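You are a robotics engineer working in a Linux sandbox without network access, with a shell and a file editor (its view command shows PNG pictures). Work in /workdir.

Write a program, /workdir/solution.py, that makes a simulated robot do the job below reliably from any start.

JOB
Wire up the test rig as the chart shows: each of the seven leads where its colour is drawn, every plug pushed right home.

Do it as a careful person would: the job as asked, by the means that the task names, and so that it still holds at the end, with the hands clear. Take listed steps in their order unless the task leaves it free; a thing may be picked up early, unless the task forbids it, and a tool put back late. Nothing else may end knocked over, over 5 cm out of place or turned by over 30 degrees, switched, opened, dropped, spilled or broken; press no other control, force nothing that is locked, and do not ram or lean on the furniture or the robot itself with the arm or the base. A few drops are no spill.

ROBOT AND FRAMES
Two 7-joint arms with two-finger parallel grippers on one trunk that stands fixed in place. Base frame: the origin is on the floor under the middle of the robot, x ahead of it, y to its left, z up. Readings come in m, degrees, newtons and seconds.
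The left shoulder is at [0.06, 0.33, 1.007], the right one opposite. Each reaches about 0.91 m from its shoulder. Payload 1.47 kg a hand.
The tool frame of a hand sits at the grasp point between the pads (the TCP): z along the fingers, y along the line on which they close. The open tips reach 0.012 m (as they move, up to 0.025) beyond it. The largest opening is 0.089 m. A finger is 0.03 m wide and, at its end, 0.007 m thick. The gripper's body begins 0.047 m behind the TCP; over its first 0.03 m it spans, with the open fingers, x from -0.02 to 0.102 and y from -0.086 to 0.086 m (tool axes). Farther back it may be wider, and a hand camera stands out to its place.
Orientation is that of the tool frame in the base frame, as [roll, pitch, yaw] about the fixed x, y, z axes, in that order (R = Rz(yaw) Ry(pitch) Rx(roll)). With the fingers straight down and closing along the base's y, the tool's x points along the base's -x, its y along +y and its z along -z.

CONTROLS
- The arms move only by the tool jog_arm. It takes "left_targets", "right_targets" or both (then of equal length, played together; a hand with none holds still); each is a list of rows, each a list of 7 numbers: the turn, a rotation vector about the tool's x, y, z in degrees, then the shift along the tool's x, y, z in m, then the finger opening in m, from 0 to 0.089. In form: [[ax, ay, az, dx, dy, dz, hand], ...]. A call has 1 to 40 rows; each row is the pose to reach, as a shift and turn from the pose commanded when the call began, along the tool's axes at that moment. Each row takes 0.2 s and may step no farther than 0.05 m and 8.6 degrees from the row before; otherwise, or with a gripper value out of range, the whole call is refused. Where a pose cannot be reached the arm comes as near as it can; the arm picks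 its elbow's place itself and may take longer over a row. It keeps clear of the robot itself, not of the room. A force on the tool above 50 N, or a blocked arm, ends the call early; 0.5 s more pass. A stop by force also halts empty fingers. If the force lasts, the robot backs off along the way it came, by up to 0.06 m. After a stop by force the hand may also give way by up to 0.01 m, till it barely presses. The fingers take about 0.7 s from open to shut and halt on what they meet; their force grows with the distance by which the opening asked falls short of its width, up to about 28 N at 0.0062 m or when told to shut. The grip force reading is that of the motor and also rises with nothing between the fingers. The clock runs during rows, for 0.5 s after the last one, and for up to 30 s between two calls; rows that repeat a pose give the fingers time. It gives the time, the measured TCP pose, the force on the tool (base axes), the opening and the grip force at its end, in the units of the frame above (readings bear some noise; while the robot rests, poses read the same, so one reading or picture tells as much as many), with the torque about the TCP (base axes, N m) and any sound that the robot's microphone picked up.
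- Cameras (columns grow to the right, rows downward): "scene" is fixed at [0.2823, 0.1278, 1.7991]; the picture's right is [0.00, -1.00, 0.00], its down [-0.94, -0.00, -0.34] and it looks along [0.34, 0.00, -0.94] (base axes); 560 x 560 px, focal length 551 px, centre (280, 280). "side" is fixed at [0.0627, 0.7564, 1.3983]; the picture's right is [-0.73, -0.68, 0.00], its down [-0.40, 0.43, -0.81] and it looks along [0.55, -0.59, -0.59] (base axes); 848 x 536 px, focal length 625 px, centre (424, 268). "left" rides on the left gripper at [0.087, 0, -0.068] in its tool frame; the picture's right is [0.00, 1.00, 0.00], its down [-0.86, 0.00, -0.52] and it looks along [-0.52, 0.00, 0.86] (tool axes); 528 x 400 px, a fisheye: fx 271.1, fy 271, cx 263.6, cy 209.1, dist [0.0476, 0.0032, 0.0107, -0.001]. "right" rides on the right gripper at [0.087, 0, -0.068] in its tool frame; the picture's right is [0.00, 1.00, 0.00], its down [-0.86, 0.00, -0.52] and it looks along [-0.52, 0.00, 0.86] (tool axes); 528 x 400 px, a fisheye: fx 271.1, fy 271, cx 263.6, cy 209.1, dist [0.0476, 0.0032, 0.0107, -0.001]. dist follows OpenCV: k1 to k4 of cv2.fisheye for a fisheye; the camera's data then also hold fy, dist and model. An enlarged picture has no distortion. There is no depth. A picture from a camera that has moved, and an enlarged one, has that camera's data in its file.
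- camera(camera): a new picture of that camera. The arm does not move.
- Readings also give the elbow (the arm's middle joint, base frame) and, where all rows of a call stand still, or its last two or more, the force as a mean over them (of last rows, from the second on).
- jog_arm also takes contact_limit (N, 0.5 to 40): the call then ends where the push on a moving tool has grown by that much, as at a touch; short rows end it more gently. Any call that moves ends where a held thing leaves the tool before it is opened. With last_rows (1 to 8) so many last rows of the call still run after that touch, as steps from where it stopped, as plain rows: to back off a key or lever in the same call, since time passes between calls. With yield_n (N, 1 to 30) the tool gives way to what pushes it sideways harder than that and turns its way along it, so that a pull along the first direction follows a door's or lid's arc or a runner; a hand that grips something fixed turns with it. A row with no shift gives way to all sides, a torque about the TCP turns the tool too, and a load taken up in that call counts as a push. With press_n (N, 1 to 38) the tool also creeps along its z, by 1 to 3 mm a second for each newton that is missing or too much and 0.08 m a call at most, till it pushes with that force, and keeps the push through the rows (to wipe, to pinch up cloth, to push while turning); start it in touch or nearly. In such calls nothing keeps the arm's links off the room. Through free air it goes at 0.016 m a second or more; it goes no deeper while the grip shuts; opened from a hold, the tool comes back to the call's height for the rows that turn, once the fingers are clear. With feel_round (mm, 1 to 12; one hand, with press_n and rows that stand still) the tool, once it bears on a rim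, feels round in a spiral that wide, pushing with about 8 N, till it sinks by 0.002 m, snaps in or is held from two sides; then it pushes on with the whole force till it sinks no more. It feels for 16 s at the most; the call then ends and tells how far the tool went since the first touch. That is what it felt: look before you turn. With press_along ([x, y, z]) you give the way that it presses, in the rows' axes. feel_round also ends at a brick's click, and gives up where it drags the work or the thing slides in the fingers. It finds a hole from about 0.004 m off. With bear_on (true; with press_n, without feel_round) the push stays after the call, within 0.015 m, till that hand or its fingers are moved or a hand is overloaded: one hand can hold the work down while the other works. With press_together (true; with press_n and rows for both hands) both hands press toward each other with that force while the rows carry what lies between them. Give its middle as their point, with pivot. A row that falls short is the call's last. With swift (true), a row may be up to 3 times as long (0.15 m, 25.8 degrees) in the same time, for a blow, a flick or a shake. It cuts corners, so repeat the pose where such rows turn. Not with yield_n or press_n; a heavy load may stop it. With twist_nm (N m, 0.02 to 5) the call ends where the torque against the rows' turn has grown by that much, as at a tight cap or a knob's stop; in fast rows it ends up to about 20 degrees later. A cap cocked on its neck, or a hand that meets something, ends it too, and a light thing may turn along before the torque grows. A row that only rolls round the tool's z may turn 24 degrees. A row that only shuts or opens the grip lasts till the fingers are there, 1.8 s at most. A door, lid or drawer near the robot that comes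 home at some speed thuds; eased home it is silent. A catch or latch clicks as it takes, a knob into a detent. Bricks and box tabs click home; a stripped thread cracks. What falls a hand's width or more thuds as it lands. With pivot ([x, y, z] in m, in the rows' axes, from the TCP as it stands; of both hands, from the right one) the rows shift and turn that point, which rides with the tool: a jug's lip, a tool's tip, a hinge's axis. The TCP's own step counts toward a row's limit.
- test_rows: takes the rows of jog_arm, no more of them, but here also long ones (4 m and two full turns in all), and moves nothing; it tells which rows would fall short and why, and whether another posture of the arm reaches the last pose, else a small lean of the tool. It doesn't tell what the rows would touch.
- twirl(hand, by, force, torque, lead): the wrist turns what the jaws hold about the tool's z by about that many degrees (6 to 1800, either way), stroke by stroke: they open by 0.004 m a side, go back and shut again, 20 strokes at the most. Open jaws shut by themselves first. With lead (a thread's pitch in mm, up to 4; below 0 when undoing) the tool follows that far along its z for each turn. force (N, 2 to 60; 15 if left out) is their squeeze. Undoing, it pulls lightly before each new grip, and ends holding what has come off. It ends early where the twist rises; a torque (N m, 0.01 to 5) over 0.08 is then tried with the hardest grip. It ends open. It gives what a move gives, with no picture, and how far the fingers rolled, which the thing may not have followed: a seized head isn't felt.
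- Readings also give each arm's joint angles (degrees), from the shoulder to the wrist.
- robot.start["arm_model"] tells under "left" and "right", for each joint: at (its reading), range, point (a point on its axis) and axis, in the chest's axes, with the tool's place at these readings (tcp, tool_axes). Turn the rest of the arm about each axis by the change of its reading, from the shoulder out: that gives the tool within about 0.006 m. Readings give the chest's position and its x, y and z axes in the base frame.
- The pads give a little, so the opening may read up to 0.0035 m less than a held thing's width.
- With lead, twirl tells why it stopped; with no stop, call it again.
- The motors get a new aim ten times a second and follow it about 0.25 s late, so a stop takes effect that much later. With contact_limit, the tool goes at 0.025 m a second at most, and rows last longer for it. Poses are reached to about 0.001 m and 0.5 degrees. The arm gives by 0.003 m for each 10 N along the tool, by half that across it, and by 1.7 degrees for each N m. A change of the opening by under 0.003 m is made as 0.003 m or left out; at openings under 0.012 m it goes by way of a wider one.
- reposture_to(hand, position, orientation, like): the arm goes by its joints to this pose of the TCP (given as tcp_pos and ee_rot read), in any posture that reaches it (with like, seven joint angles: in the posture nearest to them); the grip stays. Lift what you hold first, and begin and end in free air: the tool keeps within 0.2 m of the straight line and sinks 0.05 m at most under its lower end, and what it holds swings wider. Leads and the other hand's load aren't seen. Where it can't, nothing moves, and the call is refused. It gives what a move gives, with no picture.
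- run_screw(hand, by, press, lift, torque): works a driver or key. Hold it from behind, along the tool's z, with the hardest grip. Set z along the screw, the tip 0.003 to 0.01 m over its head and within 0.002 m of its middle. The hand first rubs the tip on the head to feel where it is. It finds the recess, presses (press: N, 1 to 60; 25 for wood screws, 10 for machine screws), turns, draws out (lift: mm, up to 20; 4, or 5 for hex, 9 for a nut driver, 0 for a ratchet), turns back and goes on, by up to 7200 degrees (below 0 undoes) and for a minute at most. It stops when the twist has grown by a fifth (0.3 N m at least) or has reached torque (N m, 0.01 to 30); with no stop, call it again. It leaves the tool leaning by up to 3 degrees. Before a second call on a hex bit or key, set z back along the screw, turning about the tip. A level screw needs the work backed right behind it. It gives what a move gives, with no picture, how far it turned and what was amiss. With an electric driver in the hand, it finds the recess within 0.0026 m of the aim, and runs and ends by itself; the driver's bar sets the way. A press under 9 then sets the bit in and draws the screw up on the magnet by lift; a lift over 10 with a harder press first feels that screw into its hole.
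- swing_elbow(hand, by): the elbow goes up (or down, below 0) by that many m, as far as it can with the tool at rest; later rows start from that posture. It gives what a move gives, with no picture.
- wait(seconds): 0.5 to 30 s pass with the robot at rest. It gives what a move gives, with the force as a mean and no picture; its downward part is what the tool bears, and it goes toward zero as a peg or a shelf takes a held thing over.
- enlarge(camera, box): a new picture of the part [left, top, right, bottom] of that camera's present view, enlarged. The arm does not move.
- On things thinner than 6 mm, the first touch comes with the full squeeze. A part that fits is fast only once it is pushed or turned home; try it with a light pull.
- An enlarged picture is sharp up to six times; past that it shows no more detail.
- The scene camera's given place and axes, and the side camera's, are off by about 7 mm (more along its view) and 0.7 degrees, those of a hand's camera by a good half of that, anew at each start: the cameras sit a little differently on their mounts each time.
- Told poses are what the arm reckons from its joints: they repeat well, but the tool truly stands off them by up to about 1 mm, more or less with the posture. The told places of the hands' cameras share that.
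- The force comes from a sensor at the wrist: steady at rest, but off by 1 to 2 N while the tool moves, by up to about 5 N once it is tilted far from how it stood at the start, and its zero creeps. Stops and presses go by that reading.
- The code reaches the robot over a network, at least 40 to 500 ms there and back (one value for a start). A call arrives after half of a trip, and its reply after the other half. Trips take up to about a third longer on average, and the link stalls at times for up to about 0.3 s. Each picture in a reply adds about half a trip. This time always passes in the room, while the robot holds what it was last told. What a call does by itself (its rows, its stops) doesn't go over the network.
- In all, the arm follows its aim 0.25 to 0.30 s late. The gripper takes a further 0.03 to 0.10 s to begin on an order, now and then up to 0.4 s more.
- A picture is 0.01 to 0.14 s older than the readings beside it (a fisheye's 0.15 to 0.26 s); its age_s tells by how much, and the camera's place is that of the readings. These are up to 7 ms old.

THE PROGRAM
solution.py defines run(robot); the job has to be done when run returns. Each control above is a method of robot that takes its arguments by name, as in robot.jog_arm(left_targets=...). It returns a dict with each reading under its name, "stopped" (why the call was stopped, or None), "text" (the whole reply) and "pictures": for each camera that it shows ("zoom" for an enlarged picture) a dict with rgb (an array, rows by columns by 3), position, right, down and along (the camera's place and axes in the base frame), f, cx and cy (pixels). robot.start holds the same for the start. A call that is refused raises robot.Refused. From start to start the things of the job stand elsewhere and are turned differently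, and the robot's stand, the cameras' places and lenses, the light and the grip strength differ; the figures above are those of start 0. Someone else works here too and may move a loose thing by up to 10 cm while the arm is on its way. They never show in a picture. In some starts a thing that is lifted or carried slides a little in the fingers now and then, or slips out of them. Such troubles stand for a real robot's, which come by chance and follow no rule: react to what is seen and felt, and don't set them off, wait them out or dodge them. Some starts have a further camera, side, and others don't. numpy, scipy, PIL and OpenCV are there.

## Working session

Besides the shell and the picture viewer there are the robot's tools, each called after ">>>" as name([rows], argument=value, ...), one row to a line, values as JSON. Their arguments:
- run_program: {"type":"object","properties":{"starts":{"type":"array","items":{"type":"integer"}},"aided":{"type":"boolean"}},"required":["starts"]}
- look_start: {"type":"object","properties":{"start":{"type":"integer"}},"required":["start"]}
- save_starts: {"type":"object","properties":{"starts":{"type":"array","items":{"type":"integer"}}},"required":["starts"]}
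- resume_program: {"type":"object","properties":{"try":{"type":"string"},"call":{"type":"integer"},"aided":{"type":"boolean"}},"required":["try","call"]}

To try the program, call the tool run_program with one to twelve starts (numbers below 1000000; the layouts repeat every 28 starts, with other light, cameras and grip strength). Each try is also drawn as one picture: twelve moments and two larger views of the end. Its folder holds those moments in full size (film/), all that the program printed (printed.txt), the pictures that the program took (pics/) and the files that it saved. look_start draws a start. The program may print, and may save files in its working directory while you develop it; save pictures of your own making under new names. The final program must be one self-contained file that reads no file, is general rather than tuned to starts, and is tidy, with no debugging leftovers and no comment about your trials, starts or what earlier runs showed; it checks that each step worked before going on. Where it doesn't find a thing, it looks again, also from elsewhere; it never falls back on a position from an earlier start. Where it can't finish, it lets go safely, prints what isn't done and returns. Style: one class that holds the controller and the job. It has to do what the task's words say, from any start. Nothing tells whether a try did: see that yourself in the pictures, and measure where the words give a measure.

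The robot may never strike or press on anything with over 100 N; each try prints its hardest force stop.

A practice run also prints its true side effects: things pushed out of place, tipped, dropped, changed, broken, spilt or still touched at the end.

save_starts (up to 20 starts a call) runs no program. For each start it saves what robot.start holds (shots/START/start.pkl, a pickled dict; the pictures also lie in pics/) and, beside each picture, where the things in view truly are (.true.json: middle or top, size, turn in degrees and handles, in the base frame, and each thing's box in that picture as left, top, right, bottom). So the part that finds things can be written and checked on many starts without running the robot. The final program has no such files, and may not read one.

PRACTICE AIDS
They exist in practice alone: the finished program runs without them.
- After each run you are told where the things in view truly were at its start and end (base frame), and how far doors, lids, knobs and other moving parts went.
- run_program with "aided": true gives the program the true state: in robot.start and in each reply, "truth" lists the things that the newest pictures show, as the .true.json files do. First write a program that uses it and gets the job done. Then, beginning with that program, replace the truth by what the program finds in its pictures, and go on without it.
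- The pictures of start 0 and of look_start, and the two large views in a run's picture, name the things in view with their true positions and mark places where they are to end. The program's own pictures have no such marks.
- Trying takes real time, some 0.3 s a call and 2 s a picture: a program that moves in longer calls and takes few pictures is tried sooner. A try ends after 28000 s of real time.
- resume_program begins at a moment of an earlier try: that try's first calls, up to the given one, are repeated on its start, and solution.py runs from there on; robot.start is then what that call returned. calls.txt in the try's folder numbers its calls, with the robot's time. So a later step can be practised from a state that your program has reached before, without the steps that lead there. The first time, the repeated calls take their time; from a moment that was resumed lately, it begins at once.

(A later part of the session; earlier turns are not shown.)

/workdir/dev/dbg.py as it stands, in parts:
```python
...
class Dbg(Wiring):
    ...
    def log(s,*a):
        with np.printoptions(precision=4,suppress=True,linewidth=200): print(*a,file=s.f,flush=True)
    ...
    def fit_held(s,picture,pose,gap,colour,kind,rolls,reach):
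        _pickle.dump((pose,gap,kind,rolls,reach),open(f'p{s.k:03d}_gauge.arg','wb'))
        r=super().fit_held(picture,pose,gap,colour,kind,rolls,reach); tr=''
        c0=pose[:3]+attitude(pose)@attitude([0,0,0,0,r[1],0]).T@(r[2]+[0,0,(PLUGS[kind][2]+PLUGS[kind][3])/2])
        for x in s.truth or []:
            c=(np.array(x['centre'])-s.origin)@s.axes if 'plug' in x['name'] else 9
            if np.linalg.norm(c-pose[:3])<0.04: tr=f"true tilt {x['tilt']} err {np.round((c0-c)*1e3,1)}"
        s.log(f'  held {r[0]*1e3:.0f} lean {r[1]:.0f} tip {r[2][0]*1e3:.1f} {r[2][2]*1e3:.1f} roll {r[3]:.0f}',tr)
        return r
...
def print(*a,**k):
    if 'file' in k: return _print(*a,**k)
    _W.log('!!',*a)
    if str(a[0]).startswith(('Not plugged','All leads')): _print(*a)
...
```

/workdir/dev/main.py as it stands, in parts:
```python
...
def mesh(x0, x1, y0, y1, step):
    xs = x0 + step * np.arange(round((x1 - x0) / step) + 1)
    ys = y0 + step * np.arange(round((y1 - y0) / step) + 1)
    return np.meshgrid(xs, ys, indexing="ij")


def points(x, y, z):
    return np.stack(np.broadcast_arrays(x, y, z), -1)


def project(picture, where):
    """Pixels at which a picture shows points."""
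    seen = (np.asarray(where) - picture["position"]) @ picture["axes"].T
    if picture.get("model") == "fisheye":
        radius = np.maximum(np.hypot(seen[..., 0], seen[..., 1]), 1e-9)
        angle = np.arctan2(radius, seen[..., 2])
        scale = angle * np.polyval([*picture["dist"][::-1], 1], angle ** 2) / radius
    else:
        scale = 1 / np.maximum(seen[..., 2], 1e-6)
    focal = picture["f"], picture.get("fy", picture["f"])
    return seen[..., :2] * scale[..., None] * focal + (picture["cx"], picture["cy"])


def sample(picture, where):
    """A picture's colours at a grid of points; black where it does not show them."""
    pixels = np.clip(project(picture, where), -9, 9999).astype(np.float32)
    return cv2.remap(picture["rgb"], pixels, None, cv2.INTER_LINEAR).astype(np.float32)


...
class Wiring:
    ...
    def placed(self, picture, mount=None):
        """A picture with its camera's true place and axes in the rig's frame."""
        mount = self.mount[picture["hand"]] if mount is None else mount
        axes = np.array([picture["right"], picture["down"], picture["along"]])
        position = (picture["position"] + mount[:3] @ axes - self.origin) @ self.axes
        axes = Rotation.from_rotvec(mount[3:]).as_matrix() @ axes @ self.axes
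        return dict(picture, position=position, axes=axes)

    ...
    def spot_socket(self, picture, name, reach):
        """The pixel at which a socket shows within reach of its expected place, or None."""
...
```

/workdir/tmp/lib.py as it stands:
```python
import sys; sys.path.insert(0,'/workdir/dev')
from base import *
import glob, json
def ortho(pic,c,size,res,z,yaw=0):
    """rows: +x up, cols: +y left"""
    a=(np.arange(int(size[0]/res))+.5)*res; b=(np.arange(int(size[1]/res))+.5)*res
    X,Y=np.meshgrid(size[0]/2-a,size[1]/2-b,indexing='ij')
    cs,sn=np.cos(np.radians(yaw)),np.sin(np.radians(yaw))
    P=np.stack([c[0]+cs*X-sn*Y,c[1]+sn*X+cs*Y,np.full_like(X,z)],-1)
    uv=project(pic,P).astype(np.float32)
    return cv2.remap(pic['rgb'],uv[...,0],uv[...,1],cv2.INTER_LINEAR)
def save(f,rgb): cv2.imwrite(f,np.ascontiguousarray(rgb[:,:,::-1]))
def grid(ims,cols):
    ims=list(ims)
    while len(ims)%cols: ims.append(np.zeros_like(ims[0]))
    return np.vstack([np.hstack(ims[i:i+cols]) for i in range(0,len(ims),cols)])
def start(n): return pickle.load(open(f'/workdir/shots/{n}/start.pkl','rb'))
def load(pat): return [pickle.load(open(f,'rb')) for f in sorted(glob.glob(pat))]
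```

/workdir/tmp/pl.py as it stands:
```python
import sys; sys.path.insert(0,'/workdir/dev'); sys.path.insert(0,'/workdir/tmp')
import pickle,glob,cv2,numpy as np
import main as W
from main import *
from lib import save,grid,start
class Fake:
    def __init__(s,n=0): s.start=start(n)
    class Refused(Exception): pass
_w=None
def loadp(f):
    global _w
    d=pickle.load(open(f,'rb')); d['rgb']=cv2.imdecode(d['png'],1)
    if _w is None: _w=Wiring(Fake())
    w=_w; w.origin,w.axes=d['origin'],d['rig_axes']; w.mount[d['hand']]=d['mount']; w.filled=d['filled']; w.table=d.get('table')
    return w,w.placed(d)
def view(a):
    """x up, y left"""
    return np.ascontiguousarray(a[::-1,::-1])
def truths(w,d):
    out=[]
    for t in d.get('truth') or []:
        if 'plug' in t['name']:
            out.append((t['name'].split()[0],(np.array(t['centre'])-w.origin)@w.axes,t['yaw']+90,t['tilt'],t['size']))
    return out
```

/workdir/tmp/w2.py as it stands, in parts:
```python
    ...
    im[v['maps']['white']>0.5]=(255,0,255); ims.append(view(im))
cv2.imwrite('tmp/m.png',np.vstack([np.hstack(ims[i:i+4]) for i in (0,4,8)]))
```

```bash
cd /workdir && for s in 13 14 15 16 17 18 19 20 21 22; do echo "-- $s"; grep -h "PUSH\|held " runs/036_start$s/log.txt | grep -v " t=" | sed 's/  held/ h/; s/true tilt/T/; s/  PUSH/   P/; s/miss.*//' | cut -c1-210 | head -${N:-12}; done | head -130
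```

```text
-- 13
 h 26 lean 60 tip -4.2 -32.0 roll 0 T 1 err [-0.4  0.3  1.2]
   P jig DATA OK (-0.6,-0.3)-0.5:5 -0.0:8 1.0:10 1.4:12 2.2:15 5.8:13* | 
 h 14 lean 82 tip -4.0 -42.0 roll 0 T 21 err [1.1 0.4 0.8]
   P jig DATA FAIL (0.4,-0.5)0.2:4 0.7:7 1.1:10 2.0:12 2.0:15 2.2:18 3.4:19 | 
 h 13 lean 78 tip -6.0 -41.5 roll 0 T 16 err [-0.3 -0.6  0.2]
   P jig DATA OK (-0.0,-0.3)0.9:5 1.3:8 2.0:10 2.9:12 3.4:15 7.1:13* | 
 h 26 lean 60 tip -4.7 -34.2 roll 0 T 0 err [-0.5  0.6  1.3]
   P hub 1 OK (-0.2,-0.1)1.7:5 1.9:8 3.5:10 4.4:14 8.7:10* 8.7:14 | 
 h 20 lean 60 tip -7.0 -26.5 roll 0 
   P purple phone FAIL (-0.4,-0.5)0.8:6 (-1.2,-0.6)0.7:6 (0.5,0.0)0.8:6 (-0.6,-1.6)0.8:6 (-0.9,0.3)0.8:6 (0.1,-1.4)0.9:6 (0.2,-0.0)0.8:6 (-1.4,-1.5)0.6:6 (-2.1,-0.1)0.6:5 (0.8,-1.2)0.9:6 (1.0,0.1)0.6:6 (-2.2,-0
 h 21 lean 60 tip -7.0 -26.2 roll 0 
   P purple phone FAIL (-0.3,-0.5)0.6:6 (-0.8,-0.7)0.6:6 (1.0,0.3)0.8:6 (-0.4,-1.3)0.6:6 (-0.3,0.2)0.4:6 (0.8,-0.8)0.4:6 (0.2,0.2)0.7:6 (-1.4,-1.2)0.7:6 (-1.4,0.5)0.6:6 (1.9,-1.2)0.7:6 (1.3,0.2)0.7:6 (-1.6,-0.8
-- 14
 h 23 lean 60 tip -3.0 -33.8 roll 0 T 1 err [0.9 0.1 0.3]
   P jig DATA FAIL (-0.9,0.5)-0.7:7 (-0.9,0.2)0.8:6 0.9:8 2.5:11 2.9:13 3.4:15 4.4:17 5.6:19 7.0:21 | 2.2:3 2.1:6 2.3:8 2.3:11 2.3:15 2.3:18 2.2:21 | 
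 h 8 lean 60 tip -13.7 -28.5 roll 0 T 18 err [ 1.1 -0.1  4.7]
 h 6 lean 56 tip -12.5 -26.8 roll 0 T 30 err [-3.6 -1.2  4.7]
 h 11 lean 44 tip -10.7 -31.2 roll 0 T 17 err [ 0.2 -1.5 -0.6]
   P jig DATA OK (-0.1,0.2)0.9:5 1.3:7 2.2:9 2.4:11 3.3:15 6.4:12* | 
 h 25 lean 60 tip -3.5 -35.2 roll 0 T 1 err [ 1.3 -0.3 -0.1]
   P hub 1 OK (-0.2,0.8)1.8:6 2.3:9 3.4:11 4.6:14 8.9:11* 8.9:16 | 
 h 22 lean 58 tip -4.7 -27.7 roll 0 
   P purple phone OK (-1.1,-0.1)0.5:5 0.9:8 2.2:9 2.4:11 2.8:13 6.2:12* | 
 h 24 lean 62 tip -3.0 -34.8 roll 0 
   P hub 2 OK (-0.3,0.5)1.3:6 2.6:9 3.3:12 3.9:15 8.0:12* | 
-- 15
!! white to jig DATA: the right hand did not arrive (stopped in row 5 (right hand): the held thing left the tool; the commanded pose is now the measured one)
 h 11 lean 60 tip -3.5 -33.5 roll 0 T 2 err [ 0.2 -0.4  1.2]
   P jig DATA OK (-0.5,-0.5)-0.4:9 (-1.4,-0.1)-0.3:9 (0.9,-0.1)-0.3:8 (-1.3,-0.9)0.4:9 0.4:11 2.7:12 3.5:15 4.3:17 7.4:16 7.5:20 | 1.6:5 1.5:7 4.1:9* 4.2:12 | 
 h 22 lean 60 tip -3.7 -28.5 roll 0 
   P purple phone OK (-1.0,0.4)1.5:5 (-1.5,0.5)1.5:5 (0.2,-0.2)1.3:6 (-1.3,-0.2)1.8:5 (-1.0,0.6)1.4:6 (-0.4,-0.3)2.0:5 2.3:7 2.7:9 3.3:11 3.7:12 4.2:14 7.7:14* | 
 h 29 lean 60 tip -8.2 -35.5 roll 90 
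   P hub 2 OK (-0.0,-1.0)1.3:6 2.5:8 3.2:11 3.7:14 8.0:11* 8.0:15 | 
 h 21 lean 60 tip -3.5 -28.2 roll 0 
   P pink phone FAIL (-0.8,-1.3)-0.1:4 0.3:6 0.6:8 1.7:10 1.8:13 2.6:15 
-- 16
 h 20 lean 54 tip -4.2 -28.7 roll 0 T 7 err [2.1 1.2 2.8]
   P jig DATA OK (-0.5,-0.2)-2.2:8 (-1.8,-0.4)-2.0:9 (0.7,0.2)-0.6:6 -0.3:10 0.8:12 4.4:11* 4.4:16 | 
 h 18 lean 60 tip -2.7 -32.8 roll 0 T 3 err [2.1 0.1 2.1]
   P hub 1 FAIL (-0.0,-0.3)-1.4:10 (-0.2,1.1)1.1:7 1.4:10 1.3:15 | (-0.2,1.0)2.2:10 (-2.0,-1.8)-1.1:18 (-2.5,-0.3)-1.0:11 (-1.4,-2.2)-1.1:11 (-1.7,-0.8)-1.0:11 (-2.9,-1.8)-0.9:11 (-2.9,-0.7)-1.0:11 (-0.4,-2.1)-
 h 15 lean 56 tip -3.2 -32.0 roll 0 T 4 err [2.1 1.  2. ]
   P hub 1 OK (0.7,1.0)0.8:7 2.3:10 2.7:12 3.7:17 7.4:14* | 
 h 26 lean 60 tip -2.0 -25.0 roll 0 
   P purple phone OK (-0.1,0.8)-0.8:5 -0.8:8 -0.3:9 0.6:12 1.4:13 4.7:13* | 
 h 20 lean 64 tip -5.2 -31.8 roll 0 
 h 14 lean 46 tip -16.0 -27.0 roll 0 
   P hub 2 FAIL (-0.2,1.0)-2.2:11 (-0.4,1.1)-2.2:10 (1.2,1.0)-2.3:11 (-0.2,0.4)-2.3:10 (-0.6,1.4)-2.4:11 (-0.3,0.2)-2.2:11 (0.4,1.8)-2.3:10 (-1.3,0.4)-2.3:10 (-1.9,1.9)-2.3:11 (1.2,0.3)-2.2:10 (1.5,1.6)-2.3:10 
 h 16 lean 50 tip -13.5 -30.2 roll 0 
-- 17
 h 24 lean 62 tip -3.5 -35.0 roll 0 T 1 err [-0.5  0.2 -0.4]
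   P jig DATA OK (0.3,-0.4)1.6:3 2.0:7 2.3:9 3.5:11 3.9:12 4.3:14 7.4:14* | 
 h 18 lean 74 tip -5.2 -37.3 roll 90 T 13 err [-0.   0.8  0.6]
   P hub 1 OK (0.2,-0.5)2.3:6 2.6:8 4.1:9 4.5:12 5.2:15 8.7:14* | 
 h 23 lean 62 tip -3.7 -30.2 roll 0 
   P purple phone OK (-0.8,0.1)2.7:5 3.1:7 3.4:9 3.6:11 4.7:12 5.1:14 5.5:16 8.9:15* | 
 h 28 lean 60 tip -9.5 -35.0 roll 90 
   P hub 2 OK (0.5,-0.7)1.1:7 (0.2,-1.3)0.7:8 (0.3,-0.7)1.9:7 2.7:8 3.6:10 4.2:13 4.5:14 8.9:12* 8.9:16 | 
-- 18
 h 20 lean 60 tip -3.5 -32.0 roll 0 T 2 err [ 0.5 -0.6  0.6]
   P jig DATA FAIL (-0.5,0.2)0.8:5 1.5:8 1.7:10 2.6:11 3.4:13 4.3:16 5.8:18 5.8:19 5.8:24 | 2.7:0 5.8:0 6.8:3 6.8:8 6.7:10 6.7:13 6.7:15 6.6:17 6.4:21 | 
 h 21 lean 60 tip -5.0 -35.0 roll 0 T 2 err [ 0.1 -1.8  0. ]
   P hub 1 OK (-0.7,-0.3)-0.9:8 (-1.6,-0.2)-1.3:8 (0.7,-0.1)0.8:5 1.2:7 2.5:8 3.2:12 7.3:8* 7.6:12 | 
 h 24 lean 60 tip -3.5 -28.2 roll 0 
   P purple phone OK (-0.0,-0.1)1.4:5 1.3:7 1.4:9 1.2:12 | (-0.8,-0.1)1.4:7 (0.5,0.1)1.1:8 (-0.4,-0.9)1.8:6 2.1:8 2.9:10 3.2:12 3.8:14 8.0:12* | 
 h 24 lean 58 tip -3.0 -35.0 roll 0 
   P hub 2 OK (0.3,-0.1)2.3:6 2.7:9 3.8:10 4.4:13 9.1:10* 9.1:14 | 
 h 20 lean 62 tip -4.7 -32.2 roll 0 
   P pink phone OK (-0.4,-0.3)3.7:6 (-1.4,0.2)4.2:6 (0.4,-0.3)3.7:6 (-1.4,-0.6)4.6:6 4.9:8 5.8:10 6.0:12 6.9:15 10.4:13* | 
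 h 23 lean 62 tip -4.2 -35.5 roll 0 
   P hub 3 OK (0.2,-0.4)1.1:5 1.9:9 3.5:11 4.0:13 7.7:11* 7.6:15 | 
-- 19
 h 23 lean 60 tip -4.0 -32.0 roll 0 T 1 err [-0.6 -0.4  0.1]
   P jig DATA OK (-0.2,0.1)0.1:5 0.6:8 1.6:9 2.0:12 2.9:14 6.1:14* | 
 h 22 lean 60 tip -4.2 -36.0 roll 0 T 1 err [-0.4 -0.  -1.1]
   P hub 1 OK (-0.3,-0.0)3.2:5 4.3:9 5.3:9 6.1:13 10.5:10* 10.5:13 | 
 h 21 lean 64 tip -3.7 -29.7 roll 0 
   P purple phone FAIL (0.3,0.2)1.5:5 (-0.3,-0.1)1.6:5 (1.9,0.1)1.7:5 (0.4,-0.7)1.6:5 (-0.1,0.6)1.7:5 (0.5,-0.8)1.4:5 (0.9,0.7)1.7:5 (-1.1,-1.0)1.8:4 (-0.6,1.3)1.6:5 (2.0,-0.7)1.7:5 (1.8,1.4)1.8:5 (-1.0,-0.2)1.
 h 22 lean 64 tip -3.7 -30.0 roll 0 
   P purple phone OK (0.1,0.4)1.8:6 (-1.0,0.3)1.9:5 (1.2,0.1)1.8:6 (-0.4,-0.5)2.0:6 (-0.3,1.3)1.9:5 (0.4,-0.8)1.9:6 (0.1,1.3)2.0:6 (-1.1,-0.3)1.9:5 (-1.2,1.0)1.9:5 (0.9,-0.6)2.0:6 (1.2,1.3)1.9:6 (-2.2,0.7)2.5:5
 h 19 lean 48 tip -9.2 -27.8 roll 0 
   P hub 2 OK (-1.1,0.9)1.2:6 1.6:9 3.0:10 3.7:13 5.9:15 5.9:19 | -4.3:4 -4.3:9 -1.9:8* -1.9:13 | 
 h 24 lean 60 tip -7.0 -32.2 roll 90 
   P pink phone OK (0.1,-0.5)0.0:5 0.2:8 0.5:10 1.6:13 2.6:15 5.8:14* | 
-- 20
 h 20 lean 60 tip -3.5 -32.0 roll 0 T 1 err [-0.4  0.   1.9]
   P jig DATA OK (0.1,-0.1)-0.6:5 -0.4:8 1.1:11 2.3:13 3.0:14 5.6:16* | 
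 h 20 lean 62 tip -4.0 -36.3 roll 0 T 1 err [ 0.1  0.6 -0.7]
   P hub 1 OK (-0.2,0.2)2.0:7 3.6:9 4.5:12 4.9:15 4.9:2 4.8:1 4.8:4 4.6:9 4.7:13 4.8:17 5.1:19 8.9:1* 8.9:4 8.9:10 8.9:11 9.0:17 | 
 h 21 lean 54 tip -6.5 -28.0 roll 0 
   P purple phone OK (-0.3,0.1)0.1:6 0.5:8 1.0:11 2.0:12 2.8:15 6.1:13* | 
 h 28 lean 60 tip -8.5 -35.2 roll 90 
   P hub 2 OK (0.3,-0.4)0.8:7 2.1:9 3.0:13 7.0:9* 7.2:14 | 
 h 20 lean 50 tip -8.5 -27.5 roll 0 
   P pink phone OK (-0.4,0.5)-0.2:6 -0.0:9 1.3:10 2.0:14 5.1:13* | 
 h 22 lean 56 tip -10.7 -32.0 roll 90 
   P hub 3 OK (0.2,-0.1)0.6:8 1.8:10 2.7:13 6.9:9* 7.0:15 | 
-- 21
 h 20 lean 54 tip -6.5 -31.2 roll 0 T 6 err [-0.7 -0.   0.6]
   P jig DATA OK (-0.0,-0.2)-0.4:7 -0.1:9 0.9:11 1.6:14 5.3:12* | 
 h 16 lean 68 tip -6.2 -35.8 roll 0 T 8 err [ 0.  -0.5  1.9]
   P jig DATA OK (-0.3,-0.2)-1.7:6 -1.2:8 -0.0:10 0.4:13 0.9:15 4.3:14* | 
 h 23 lean 72 tip 0.3 -36.0 roll 0 T 12 err [-0.2  0.2  0.3]
   P hub 1 OK (-0.2,0.0)2.3:7 3.6:9 4.1:12 4.9:14 7.6:15* | 
 h 22 lean 62 tip -6.0 -28.2 roll 0 
   P purple phone OK (-1.4,0.2)-0.8:6 (-2.4,0.4)0.0:6 (0.3,-0.0)-0.7:6 (-1.6,-1.2)-0.6:5 (-1.3,0.7)-0.8:6 (-0.4,-0.8)-0.6:6 (0.0,0.2)-0.8:5 (-2.7,-1.2)0.3:5 0.3:8 0.8:10 1.9:12 2.3:14 2.7:15 5.6:15* | 
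 h 14 lean 78 tip -4.0 -40.2 roll 0 
   P purple phone FAIL (-1.5,-0.3)9.3:0 11.6:0 14.1:0 16.4:-0 19.1:0 22.4:0 22.8:3 22.9:5 23.2:8 23.4:11 23.4:13 23.6:16 23.9:19 24.0:21 | 10.0:0 13.0:0 15.1:0 18.1:0 20.3:0 23.4:0 25.4:0 27.5:0 30.6:0 32.9:-0 
 h 23 lean 62 tip -3.7 -33.0 roll 0 
   P hub 2 OK (-1.1,0.0)-0.0:5 0.3:8 1.6:10 2.6:12 6.9:9* 6.9:14 | 
-- 22
 h 25 lean 58 tip -4.7 -32.0 roll 0 T 1 err [-0.5 -0.1  0.3]
   P jig DATA OK (-0.2,0.4)0.4:6 0.6:9 2.0:12 3.0:15 5.9:14* | 
 h 26 lean 62 tip -4.7 -35.8 roll 0 T 2 err [-0.9 -0.2 -1.4]
   P hub 1 OK (-0.5,0.2)3.4:5 4.2:9 5.8:12 6.5:14 9.0:14 9.1:19 | 4.5:7 5.7:8* 5.7:12 | 
 h 23 lean 60 tip -4.2 -27.7 roll 0 
   P purple phone OK (-0.7,0.5)0.9:5 1.4:8 1.8:11 2.6:12 3.1:13 6.8:13* | 
 h 17 lean 60 tip -13.0 -38.5 roll 0 
   P purple phone OK (-1.8,0.4)0.7:6 0.9:8 1.0:11 2.3:12 2.7:14 6.4:13* | 
 h 19 lean 84 tip -1.2 -29.2 roll 0 
```

```bash
cd /workdir && cat > tmp/lg.py <<'EOF'
import sys,re
# lg.py run start from to : compact log between call numbers
f=f'runs/{sys.argv[1]}_start{sys.argv[2]}/log.txt'; a,b=int(sys.argv[3]),int(sys.argv[4]); n=0
for l in open(f):
    m=re.match(r'  (\d+) t=',l)
    if m: n=int(m.group(1))
    if a<=n<=b:
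        l=re.sub(r' q=\[.*?\]','' if len(sys.argv)<6 else r'\g<0>',l.rstrip()); l=re.sub(r'stopped in row \d+ \(\w+ hand\): the force on the tool changed.*','touch',l)
        if re.search(r' (rest|aim)<',l) and 'heard' not in l: continue
        print(l[:230])
EOF
python tmp/lg.py 036 15 125 200; python tmp/lg.py 036 16 120 150
```

```text
  pic 17 find_plugs
  detect (32,-268,0 20 A 1.01)
  pic 18 look_closely
  detect (33,-270,0 20 A 1.15) (63,-259,0 200 Ae 0.57) (101,-243,10 208 Ae 0.54)
>> take A [  33. -270.    0.] 20
   no way
>> shift A [  33. -270.    0.] 20
   no way
>> nudge A [  33. -270.    0.] 20
  131 t=183 nudge<_m r [46.8 -265.2 28.7 | 20 0.0 0] F=[0.3, -0.2, 0.6] gap=0.0
  132 t=186 touch_down<nudge r [48.3 -265.6 7.8 | 20 0.1 -0] F=[0.2, 0.0, 1.3] gap=0.0 touch
  133 t=192 nudge<_m r [23.5 -292.1 8.8 | 20 -0.2 0] F=[0.1, 0.6, 1.4] gap=0.0
  134 t=194 nudge<_m r [23.7 -292.5 58.1 | 20 -0.2 0] F=[0.7, -0.2, 0.4] gap=0.0
  pic 19 find_plugs
  detect (28,-277,0 30 A 1.17) (57,-263,0 200 Ae 0.52)
  pic 20 look_closely
  detect (28,-279,0 24 A 1.20) (57,-265,0 204 Ae 0.63) (95,-247,10 208 Ae 0.55)
>> take A [  28. -279.    0.] 24
   no way
>> shift A [  28. -279.    0.] 24
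  145 t=210 reach_for<shift r [30.2 -282.2 25.0 | 24 -20.1 -0] F=[0.4, -0.1, 0.4] gap=26.4
  146 t=213 touch_down<reach_for r [30.3 -280.9 0.2 | 24 -19.8 0] F=[2.6, 0.1, 1.5] gap=26.4 touch
  147 t=214 fingers<shift r [29.9 -281.1 1.0 | 24 -19.7 0] F=[3.6, 0.5, 0.9] gap=17.3
  148 t=216 shift<_m r [3.5 -329.8 14.7 | 24 -19.3 -0] F=[3.8, 3.6, 3.2] gap=17.3
  149 t=217 shift<_m r [1.7 -331.7 12.6 | 24 -19.9 0] F=[4.2, 4.1, 4.4] gap=17.3
  150 t=220 touch_down<shift r [3.8 -330.4 4.3 | 24 -19.5 -0] F=[2.2, 2.2, 2.8] gap=17.3 touch
  151 t=221 fingers<let_go r [3.6 -330.5 4.3 | 24 -19.3 -0] F=[0.6, 0.2, 0.2] gap=25.2
  152 t=223 let_go<shift r [2.4 -331.4 52.9 | 24 -19.9 -0] F=[0.4, 0.1, -0.1] gap=25.2
  pic 21 find_plugs
  detect (28,-297,0 40 A 1.12) (52,-275,0 220 Ae 0.68)
  pic 22 look_closely
  detect (28,-301,0 40 A 1.19) (62,-272,0 220 Ae 0.60) (80,-255,10 224 Ae 0.59)
>> take A [  28. -301.    0.] 40
   no way
>> shift A [  28. -301.    0.] 40
  163 t=238 reach_for<shift r [40.4 -289.8 29.2 | 40 7.7 0] F=[0.3, 0.1, 0.6] gap=26.9
  164 t=241 touch_down<reach_for r [41.6 -289.3 3.8 | 40 8.0 -0] F=[0.2, 0.1, 0.9] gap=26.9 touch
  165 t=242 fingers<shift r [41.6 -289.2 3.9 | 40 8.0 -0] F=[0.1, 0.4, 1.0] gap=16.8
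  166 t=244 shift<_m r [1.6 -317.6 19.5 | 40 9.1 -0] F=[4.6, 3.7, 3.7] gap=16.8
  167 t=245 shift<_m r [-5.6 -321.1 11.9 | 40 7.3 0] F=[0.4, 0.2, 0.5] gap=16.8 heard: pop
!! white to hub 1: the right hand did not arrive (out of reach)
  168 t=246 fingers<let_go r [-5.6 -321.0 11.9 | 40 7.3 0] F=[0.4, 0.0, 0.8] gap=24.7
  169 t=248 let_go<fill r [-6.0 -320.2 62.3 | 40 7.3 0] F=[0.0, 0.1, 0.4] gap=24.7
  pic 23 find_plugs
  detect (-11,-320,0 50 A 1.07) (33,-270,0 230 Ae 0.64) (12,-295,0 230 Ae 0.55)
  pic 24 look_closely
  detect (-10,-321,0 44 A 1.18) (48,-270,0 220 Ae 0.72) (14,-299,0 224 Ae 0.57)
>> take A [ -10. -321.    0.] 44
  180 t=261 reach_for<take r [0.4 -311.7 24.7 | 44 -29.9 0] F=[0.6, -0.1, 0.6] gap=26.9
  181 t=263 touch_down<reach_for r [-0.3 -312.3 15.0 | 44 -30.2 -0] F=[0.3, 0.0, 0.6] gap=26.9 touch
!! white to hub 1: something lies under the fingers
  182 t=264 fingers<let_go r [-0.2 -312.2 15.1 | 44 -30.2 -0] F=[0.8, 0.2, 0.5] gap=34.8
  183 t=265 let_go<fill r [-0.4 -311.8 65.5 | 44 -30.2 -0] F=[0.9, 0.2, 0.1] gap=34.8
  pic 25 find_plugs
  detect (-8,-318,0 50 A 1.06) (35,-270,0 230 Ae 0.65) (15,-295,0 220 Ae 0.54)
  pic 26 look_closely
  detect (-8,-320,0 44 A 1.17) (50,-270,0 220 Ae 0.73) (16,-298,0 220 Ae 0.57)
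>> take A [  -8. -320.    0.] 44
   no way
>> nudge A [  -8. -320.    0.] 44
  194 t=280 nudge<_m r [4.1 -309.8 29.0 | 44 -0.1 -0] F=[0.6, 0.1, 1.0] gap=0.0
  195 t=282 touch_down<nudge r [3.2 -309.2 8.0 | 44 0.1 0] F=[0.7, 0.3, 1.0] gap=0.0 touch
  196 t=289 nudge<_m r [-30.5 -300.2 7.8 | 44 -0.1 -0] F=[1.8, 0.2, 3.0] gap=0.0
  197 t=290 nudge<_m r [-31.3 -300.3 57.2 | 44 -0.2 -0] F=[0.4, -0.1, 0.4] gap=0.0
  120 t=204 nudge<_m r [14.1 -291.5 6.7 | 16 -0.0 -0] F=[0.2, 0.3, -0.2] gap=0.0
  121 t=205 nudge<_m r [13.8 -291.5 57.0 | 16 -0.0 -0] F=[0.0, -0.2, 0.1] gap=0.0
  pic 21 find_plugs
  detect (24,-274,0 30 A 1.11) (55,-261,0 200 Ae 0.46)
  pic 22 look_closely
  detect (24,-276,0 24 A 1.19) (54,-263,0 204 Ae 0.60) (82,-250,10 208 Ae 0.53)
>> take A [  24. -276.    0.] 24
   no way
>> shift A [  24. -276.    0.] 24
  132 t=221 reach_for<shift r [39.7 -268.8 31.9 | 24 7.8 10] F=[0.3, 0.1, 0.2] gap=26.9
  133 t=224 touch_down<reach_for r [40.5 -268.4 7.1 | 24 8.0 10] F=[0.2, 0.2, 0.6] gap=26.9 touch
  134 t=226 fingers<shift r [40.5 -268.5 7.2 | 24 8.0 10] F=[0.3, -0.1, 0.6] gap=17.9
  135 t=228 shift<_m r [-10.7 -292.6 22.3 | 24 8.8 10] F=[5.6, 2.8, 4.0] gap=17.9
  136 t=229 shift<_m r [-14.2 -293.4 19.7 | 24 8.0 10] F=[5.9, 3.2, 4.3] gap=17.9
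  137 t=231 touch_down<shift r [-12.8 -293.0 12.2 | 24 8.2 10] F=[0.2, 0.1, 0.1] gap=17.9 heard: pop touch
  138 t=232 fingers<let_go r [-12.6 -292.9 12.3 | 24 8.3 10] F=[0.0, 0.0, 0.2] gap=25.6
  139 t=234 let_go<shift r [-13.0 -293.2 62.1 | 24 8.3 10] F=[0.0, 0.3, 0.4] gap=25.6
  pic 23 find_plugs
  detect (-23,-295,0 40 A 1.10) (6,-273,0 220 Ae 0.70) (-24,-338,0 250 Ae 0.48)
  pic 24 look_closely
  detect (-22,-297,0 32 A 1.21) (36,-261,0 212 Ae 0.67) (6,-280,0 212 Ae 0.60) (-25,-327,0 96 Ae 0.49)
>> take A [ -22. -297.    0.] 32
   no way
>> shift A [ -22. -297.    0.] 32
  150 t=249 reach_for<shift r [-10.7 -289.5 25.3 | 32 -7.9 0] F=[0.2, 0.6, 0.0] gap=26.2
```

```bash
cd /workdir && cat > tmp/pv.py <<'EOF'
import sys
from pl import *
# pv.py run start:pic ... : raw pictures side by side
ims=[]
for a in sys.argv[2:]:
    s,k=a.split(':'); f=glob.glob(f'runs/{sys.argv[1]}_start{s}/p{int(k):03d}_*.pkl')[0]
    im=cv2.imdecode(pickle.load(open(f,'rb'))['png'],1)[:,:,::-1]; im=cv2.resize(im,None,fx=400/im.shape[0],fy=400/im.shape[0],interpolation=cv2.INTER_AREA).copy()
    cv2.putText(im,a,(3,16),0,0.6,(0,0,255),2); ims.append(im)
rows=[[]]
for im in ims:
    if sum(i.shape[1] for i in rows[-1])+im.shape[1]>1860: rows.append([])
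    rows[-1].append(im)
rows=[np.hstack(r) for r in rows]; W_=max(r.shape[1] for r in rows)
cv2.imwrite('tmp/m.png',np.vstack([np.pad(r,((0,0),(0,W_-r.shape[1]),(0,0))) for r in rows]))
EOF
ls runs/036_start15/p0[12]*pkl runs/036_start16/p0[12]*pkl runs/036_start21/p0[12]*pkl | sed 's/runs.036_start//; s/.pkl//' | tr '\n' ' '
```

```text
15/p010_survey 15/p011_survey 15/p012_find_plugs 15/p013_look_closely 15/p014_find_plugs 15/p015_look_closely 15/p016_gauge 15/p017_find_plugs 15/p018_look_closely 15/p019_find_plugs 15/p020_look_closely 15/p021_find_plugs 15/p022_look_closely 15/p023_find_plugs 15/p024_look_closely 15/p025_find_plugs 15/p026_look_closely 15/p027_find_plugs 15/p028_look_closely 15/p029_find_plugs 16/p010_survey 16/p011_survey 16/p012_find_plugs 16/p013_look_closely 16/p014_find_plugs 16/p015_look_closely 16/p016_gauge 16/p017_find_plugs 16/p018_look_closely 16/p019_find_plugs 16/p020_look_closely 16/p021_find_plugs 16/p022_look_closely 16/p023_find_plugs 16/p024_look_closely 16/p025_find_plugs 16/p026_look_closely 16/p027_find_plugs 16/p028_look_closely 16/p029_find_plugs 21/p010_survey 21/p011_find_plugs 21/p012_look_closely 21/p013_find_plugs 21/p014_look_closely 21/p015_gauge 21/p016_find_plugs 21/p017_look_closely 21/p018_find_plugs 21/p019_look_closely 21/p020_find_plugs 21/p021_look_closely 21/p022_find_plugs 21/p023_look_closely 21/p024_find_plugs 21/p025_look_closely 21/p026_find_plugs 21/p027_look_closely 21/p028_gauge 21/p029_find_plugs 
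```

```bash
cd /workdir && python tmp/pv.py 036 15:17 15:23 15:24 16:21 16:23 21:18 21:19 21:15 13:15
```

```text
(no output)
```

View /workdir/tmp/m.png

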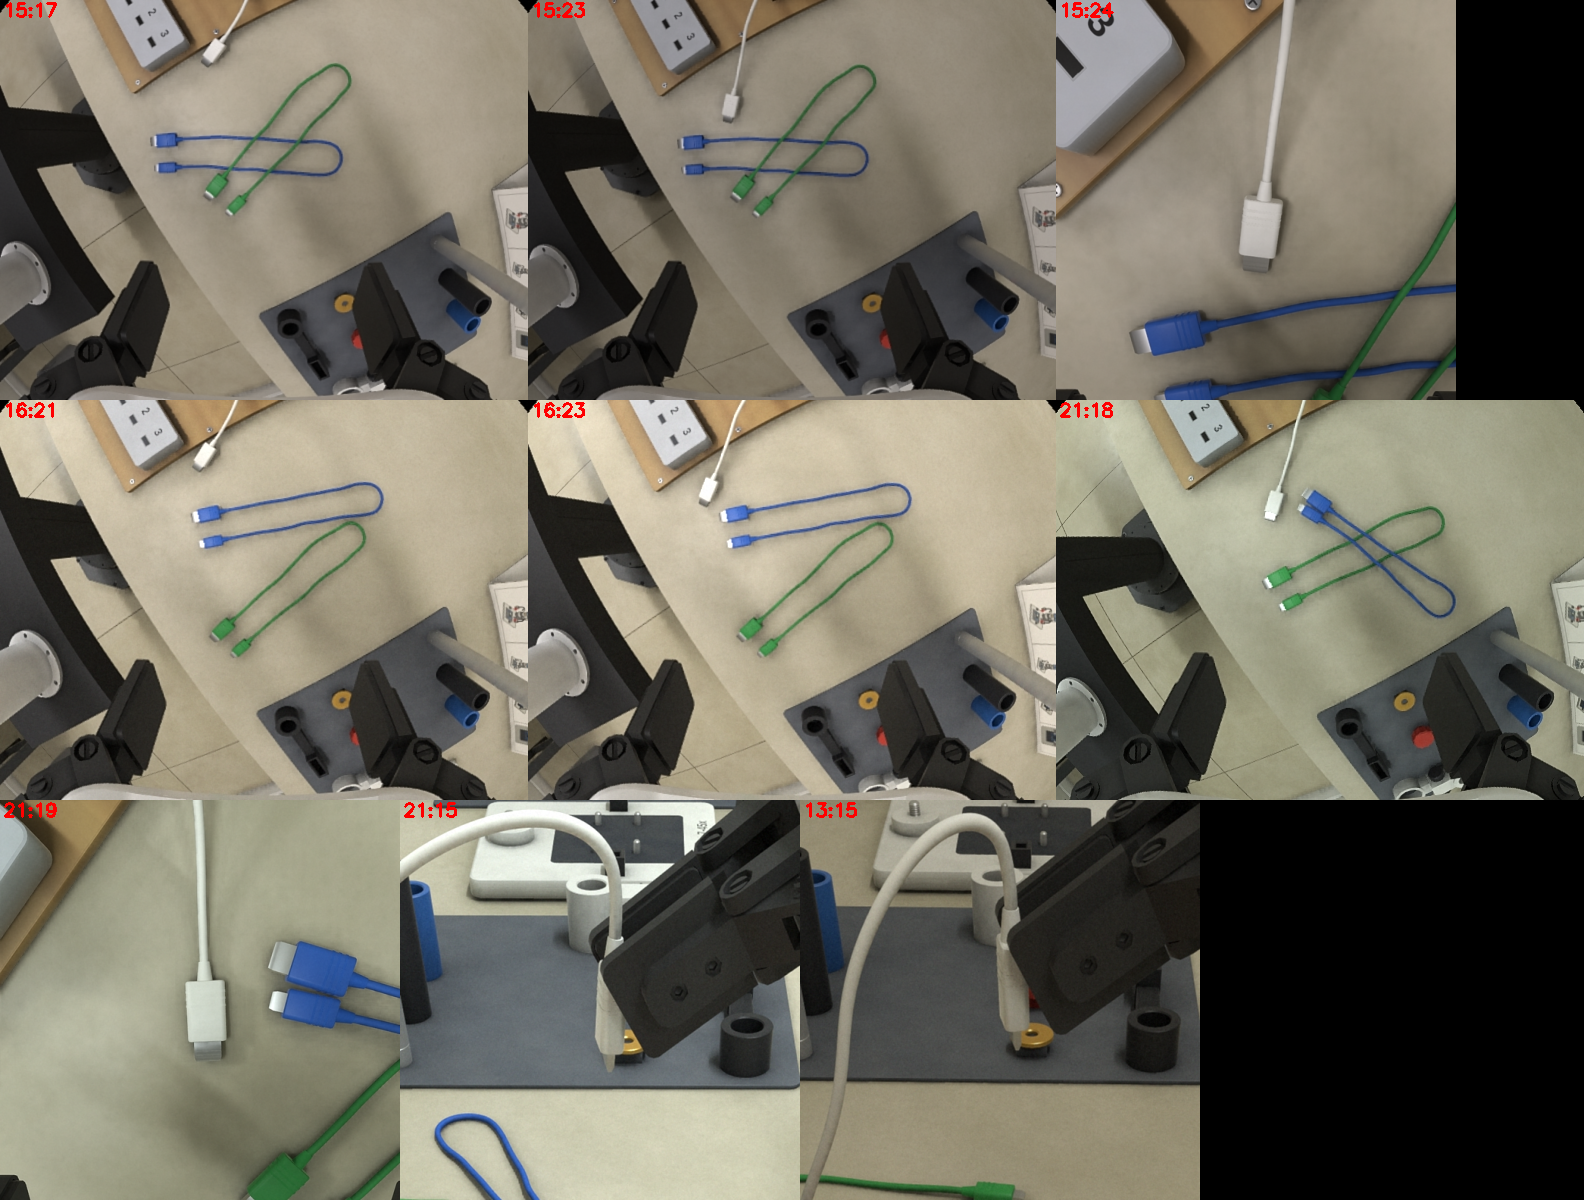

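```bash
cd /workdir && cat > tmp/ph.py <<'EOF'
from pl import *
import sys
for d in sorted(glob.glob(sys.argv[1])):
    last=pickle.load(open(sorted(glob.glob(d+'/state_*.pkl'))[0],'rb'))
    out=''
    P=[]
    for f in sorted(glob.glob(d+'/p*_survey.pkl')):
        w,_=loadp(f); w.origin,w.axes,w.mount=last['origin'],last['axes'],dict(last['mount'])
        raw=pickle.load(open(f,'rb')); raw['rgb']=cv2.imdecode(raw['png'],1); P.append(w.placed(raw))
    for name in ('purple phone','pink phone','hub 2','jig DATA'):
        S=[(p,w.spot_socket(p,name,0.005)) for p in P]; S=[(p,q) for p,q in S if q is not None]
        if len(S)<2: out+=f' {name[:4]} n={len(S)}'; continue
        r=least_squares(lambda v:np.concatenate([(project(p,w.sockets[name]+v*1e-3)-q)/p['f']*300 for p,q in S]),np.zeros(3),loss='soft_l1')
        out+=f" | {name[:4]} n={len(S)} {np.round(r.x,1)} rms {np.sqrt(np.mean(r.fun**2)):.1f}"
    print(d[-2:],out)
EOF
python tmp/ph.py 'runs/036_start*'; python - <<'EOF'
import json,glob,numpy as np
for f in sorted(glob.glob('/workdir/shots/*/pics/000_scene.true.json'))[:28:3]:
    T=json.load(open(f)); T=T if isinstance(T,list) else T.get('things',T)
    d={t['name']:t for t in T}
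    print([ (k,v['centre'],v['yaw'],v.get('tilt')) for k,v in d.items() if 'phone' in k or 'hub' in k or 'purple' in k or 'pink' in k])
EOF
```

```text
13  | purp n=3 [-0.9  0.4  0.3] rms 0.2 | pink n=10 [-0.1 -0.1  0.1] rms 0.4 | hub  n=10 [-0.1  0.   0.4] rms 0.4 | jig  n=9 [ 0.1 -0.   0.5] rms 0.3
14  | purp n=2 [-3.3  2.6  1.1] rms 0.4 | pink n=11 [-0.3 -0.   0.1] rms 0.8 | hub  n=10 [ 0.1 -0.1  0.1] rms 0.6 | jig  n=10 [ 0.  -0.   0.4] rms 0.6
15  | purp n=6 [-0.   0.  -0.2] rms 0.3 | pink n=11 [ 0.1 -0.3 -0.3] rms 0.3 | hub  n=9 [ 0. -0. -0.] rms 0.2 | jig  n=9 [0.1 0.  0.7] rms 0.3
16  | purp n=6 [ 0.3  0.2 -0.1] rms 0.5 | pink n=11 [-0.1  0.2  0.3] rms 0.6 | hub  n=9 [-0.2  0.2  0.4] rms 0.4 | jig  n=10 [0.2 0.1 0.2] rms 0.4
17  | purp n=4 [ 1.1 -0.4 -0.9] rms 0.9 | pink n=10 [-0.1 -0.1 -0.1] rms 0.9 | hub  n=11 [ 0.2 -0.1  0.3] rms 0.8 | jig  n=11 [0.2 0.  0.3] rms 0.7
18  | purp n=3 [ 5.3 -2.1 -3.7] rms 0.3 | pink n=10 [-0.2  0.  -0.1] rms 0.9 | hub  n=9 [ 0.  -0.4 -0.7] rms 0.6 | jig  n=8 [ 0.3  0.1 -0.6] rms 0.5
19  | purp n=3 [-0.8  0.4  0.4] rms 0.3 | pink n=10 [-0.2 -0.2 -0.1] rms 0.5 | hub  n=9 [ 0.1 -0.2 -0.3] rms 0.4 | jig  n=9 [ 0.1 -0.   0.4] rms 0.3
20  | purp n=2 [ 2.4 -1.8 -2.8] rms 0.3 | pink n=11 [-0.2 -0.1 -0.1] rms 0.7 | hub  n=10 [ 0.  -0.1 -0. ] rms 0.5 | jig  n=9 [ 0.1 -0.1  0.1] rms 0.5
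21  | purp n=7 [ 0.1  0.1 -0.1] rms 0.4 | pink n=10 [ 0.  -0.1 -0.1] rms 0.3 | hub  n=9 [-0.1  0.1  0.3] rms 0.3 | jig  n=8 [0.1 0.1 0.5] rms 0.2
22  | purp n=6 [ 1.2 -0.7 -0.8] rms 0.4 | pink n=11 [ 0.2 -0.5 -0.6] rms 0.6 | hub  n=10 [ 0.1 -0.2 -0.4] rms 0.5 | jig  n=11 [0.1 0.  0.1] rms 0.5
[]
[]
[]
[]
[]
[]
[]
[]
[]
[]
```

```bash
cd /workdir && cat > tmp/jv.py <<'EOF'
from pl import *
d='runs/036_start21'; last=pickle.load(open(sorted(glob.glob(d+'/state_*.pkl'))[0],'rb')); ims=[]
for f in sorted(glob.glob(d+'/p*_survey.pkl')):
    w,_=loadp(f); w.origin,w.axes,w.mount=last['origin'],last['axes'],dict(last['mount'])
    raw=pickle.load(open(f,'rb')); raw['rgb']=cv2.imdecode(raw['png'],1); p=w.placed(raw)
    x,y=mesh(-0.08,0.02,-0.075,0.07,0.00025); im=view(sample(p,points(x,y,0.037)).astype(np.uint8))[:,:,::-1].copy()
    for gx in np.arange(-0.08,0.021,0.01): cv2.line(im,(0,int((0.02-gx)/0.00025)),(12,int((0.02-gx)/0.00025)),(0,255,255),1)
    cv2.putText(im,str(np.round(p['position'],2)),(20,14),0,0.5,(0,255,255),1); ims.append(im)
ims=ims[:9]
cv2.imwrite('tmp/m.png',np.vstack([np.hstack(ims[i:i+3]) for i in (0,3,6)]))
EOF
python tmp/jv.py; python tmp/lg.py 036 18 60 90
```

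```text
  61 t=88 reach_for<take r [-71.0 -278.6 25.5 | 32 -29.8 -0] F=[-0.1, -0.2, 0.5] gap=22.7
  62 t=90 touch_down<reach_for r [-71.5 -279.3 0.0 | 32 -30.0 0] F=[0.1, -0.1, 0.7] gap=22.7 touch
  63 t=92 fingers<take r [-71.6 -279.4 0.0 | 32 -30.0 0] F=[-0.1, -0.3, 0.4] gap=13.3
  64 t=96 gauge<deliver r [19.7 -238.7 220.1 | 12 60.2 -0] F=[-0.5, 0.6, -0.4] gap=13.3
  pic 13 gauge
  held 20 lean 60 tip -3.5 -32.0 roll 0 true tilt 2 err [ 0.5 -0.6  0.6]
  66 t=100 push_in<push_in r [3.0 -44.3 98.6 | 0 59.8 -0] F=[-0.2, 1.2, -0.4] gap=13.3
  67 t=102 push_in<push_in r [3.5 -43.8 74.0 | -0 60.0 0] F=[-0.1, 0.8, -0.5] gap=13.3
  68 t=104 peck<push_in r [3.2 -44.9 69.8 | -0 60.0 0] F=[-0.6, 1.1, 0.0] gap=13.3 touch
  78 t=115 ease_off<ease_off r [-1.7 -44.1 63.4 | -0 61.8 0] F=[-0.9, 0.5, 1.1] gap=13.3 touch
  79 t=116 fingers<push_in r [-1.7 -44.1 63.2 | -0 61.9 0] F=[0.0, 0.6, 2.8] gap=17.3
  80 t=117 push_in<push_in r [11.0 -44.0 68.0 | -0 60.1 -0] F=[-0.3, 1.0, -0.3] gap=16.9
  81 t=118 fingers<push_in r [11.0 -44.1 68.4 | -0 60.1 -0] F=[-0.5, 1.2, -0.3] gap=0.0
```

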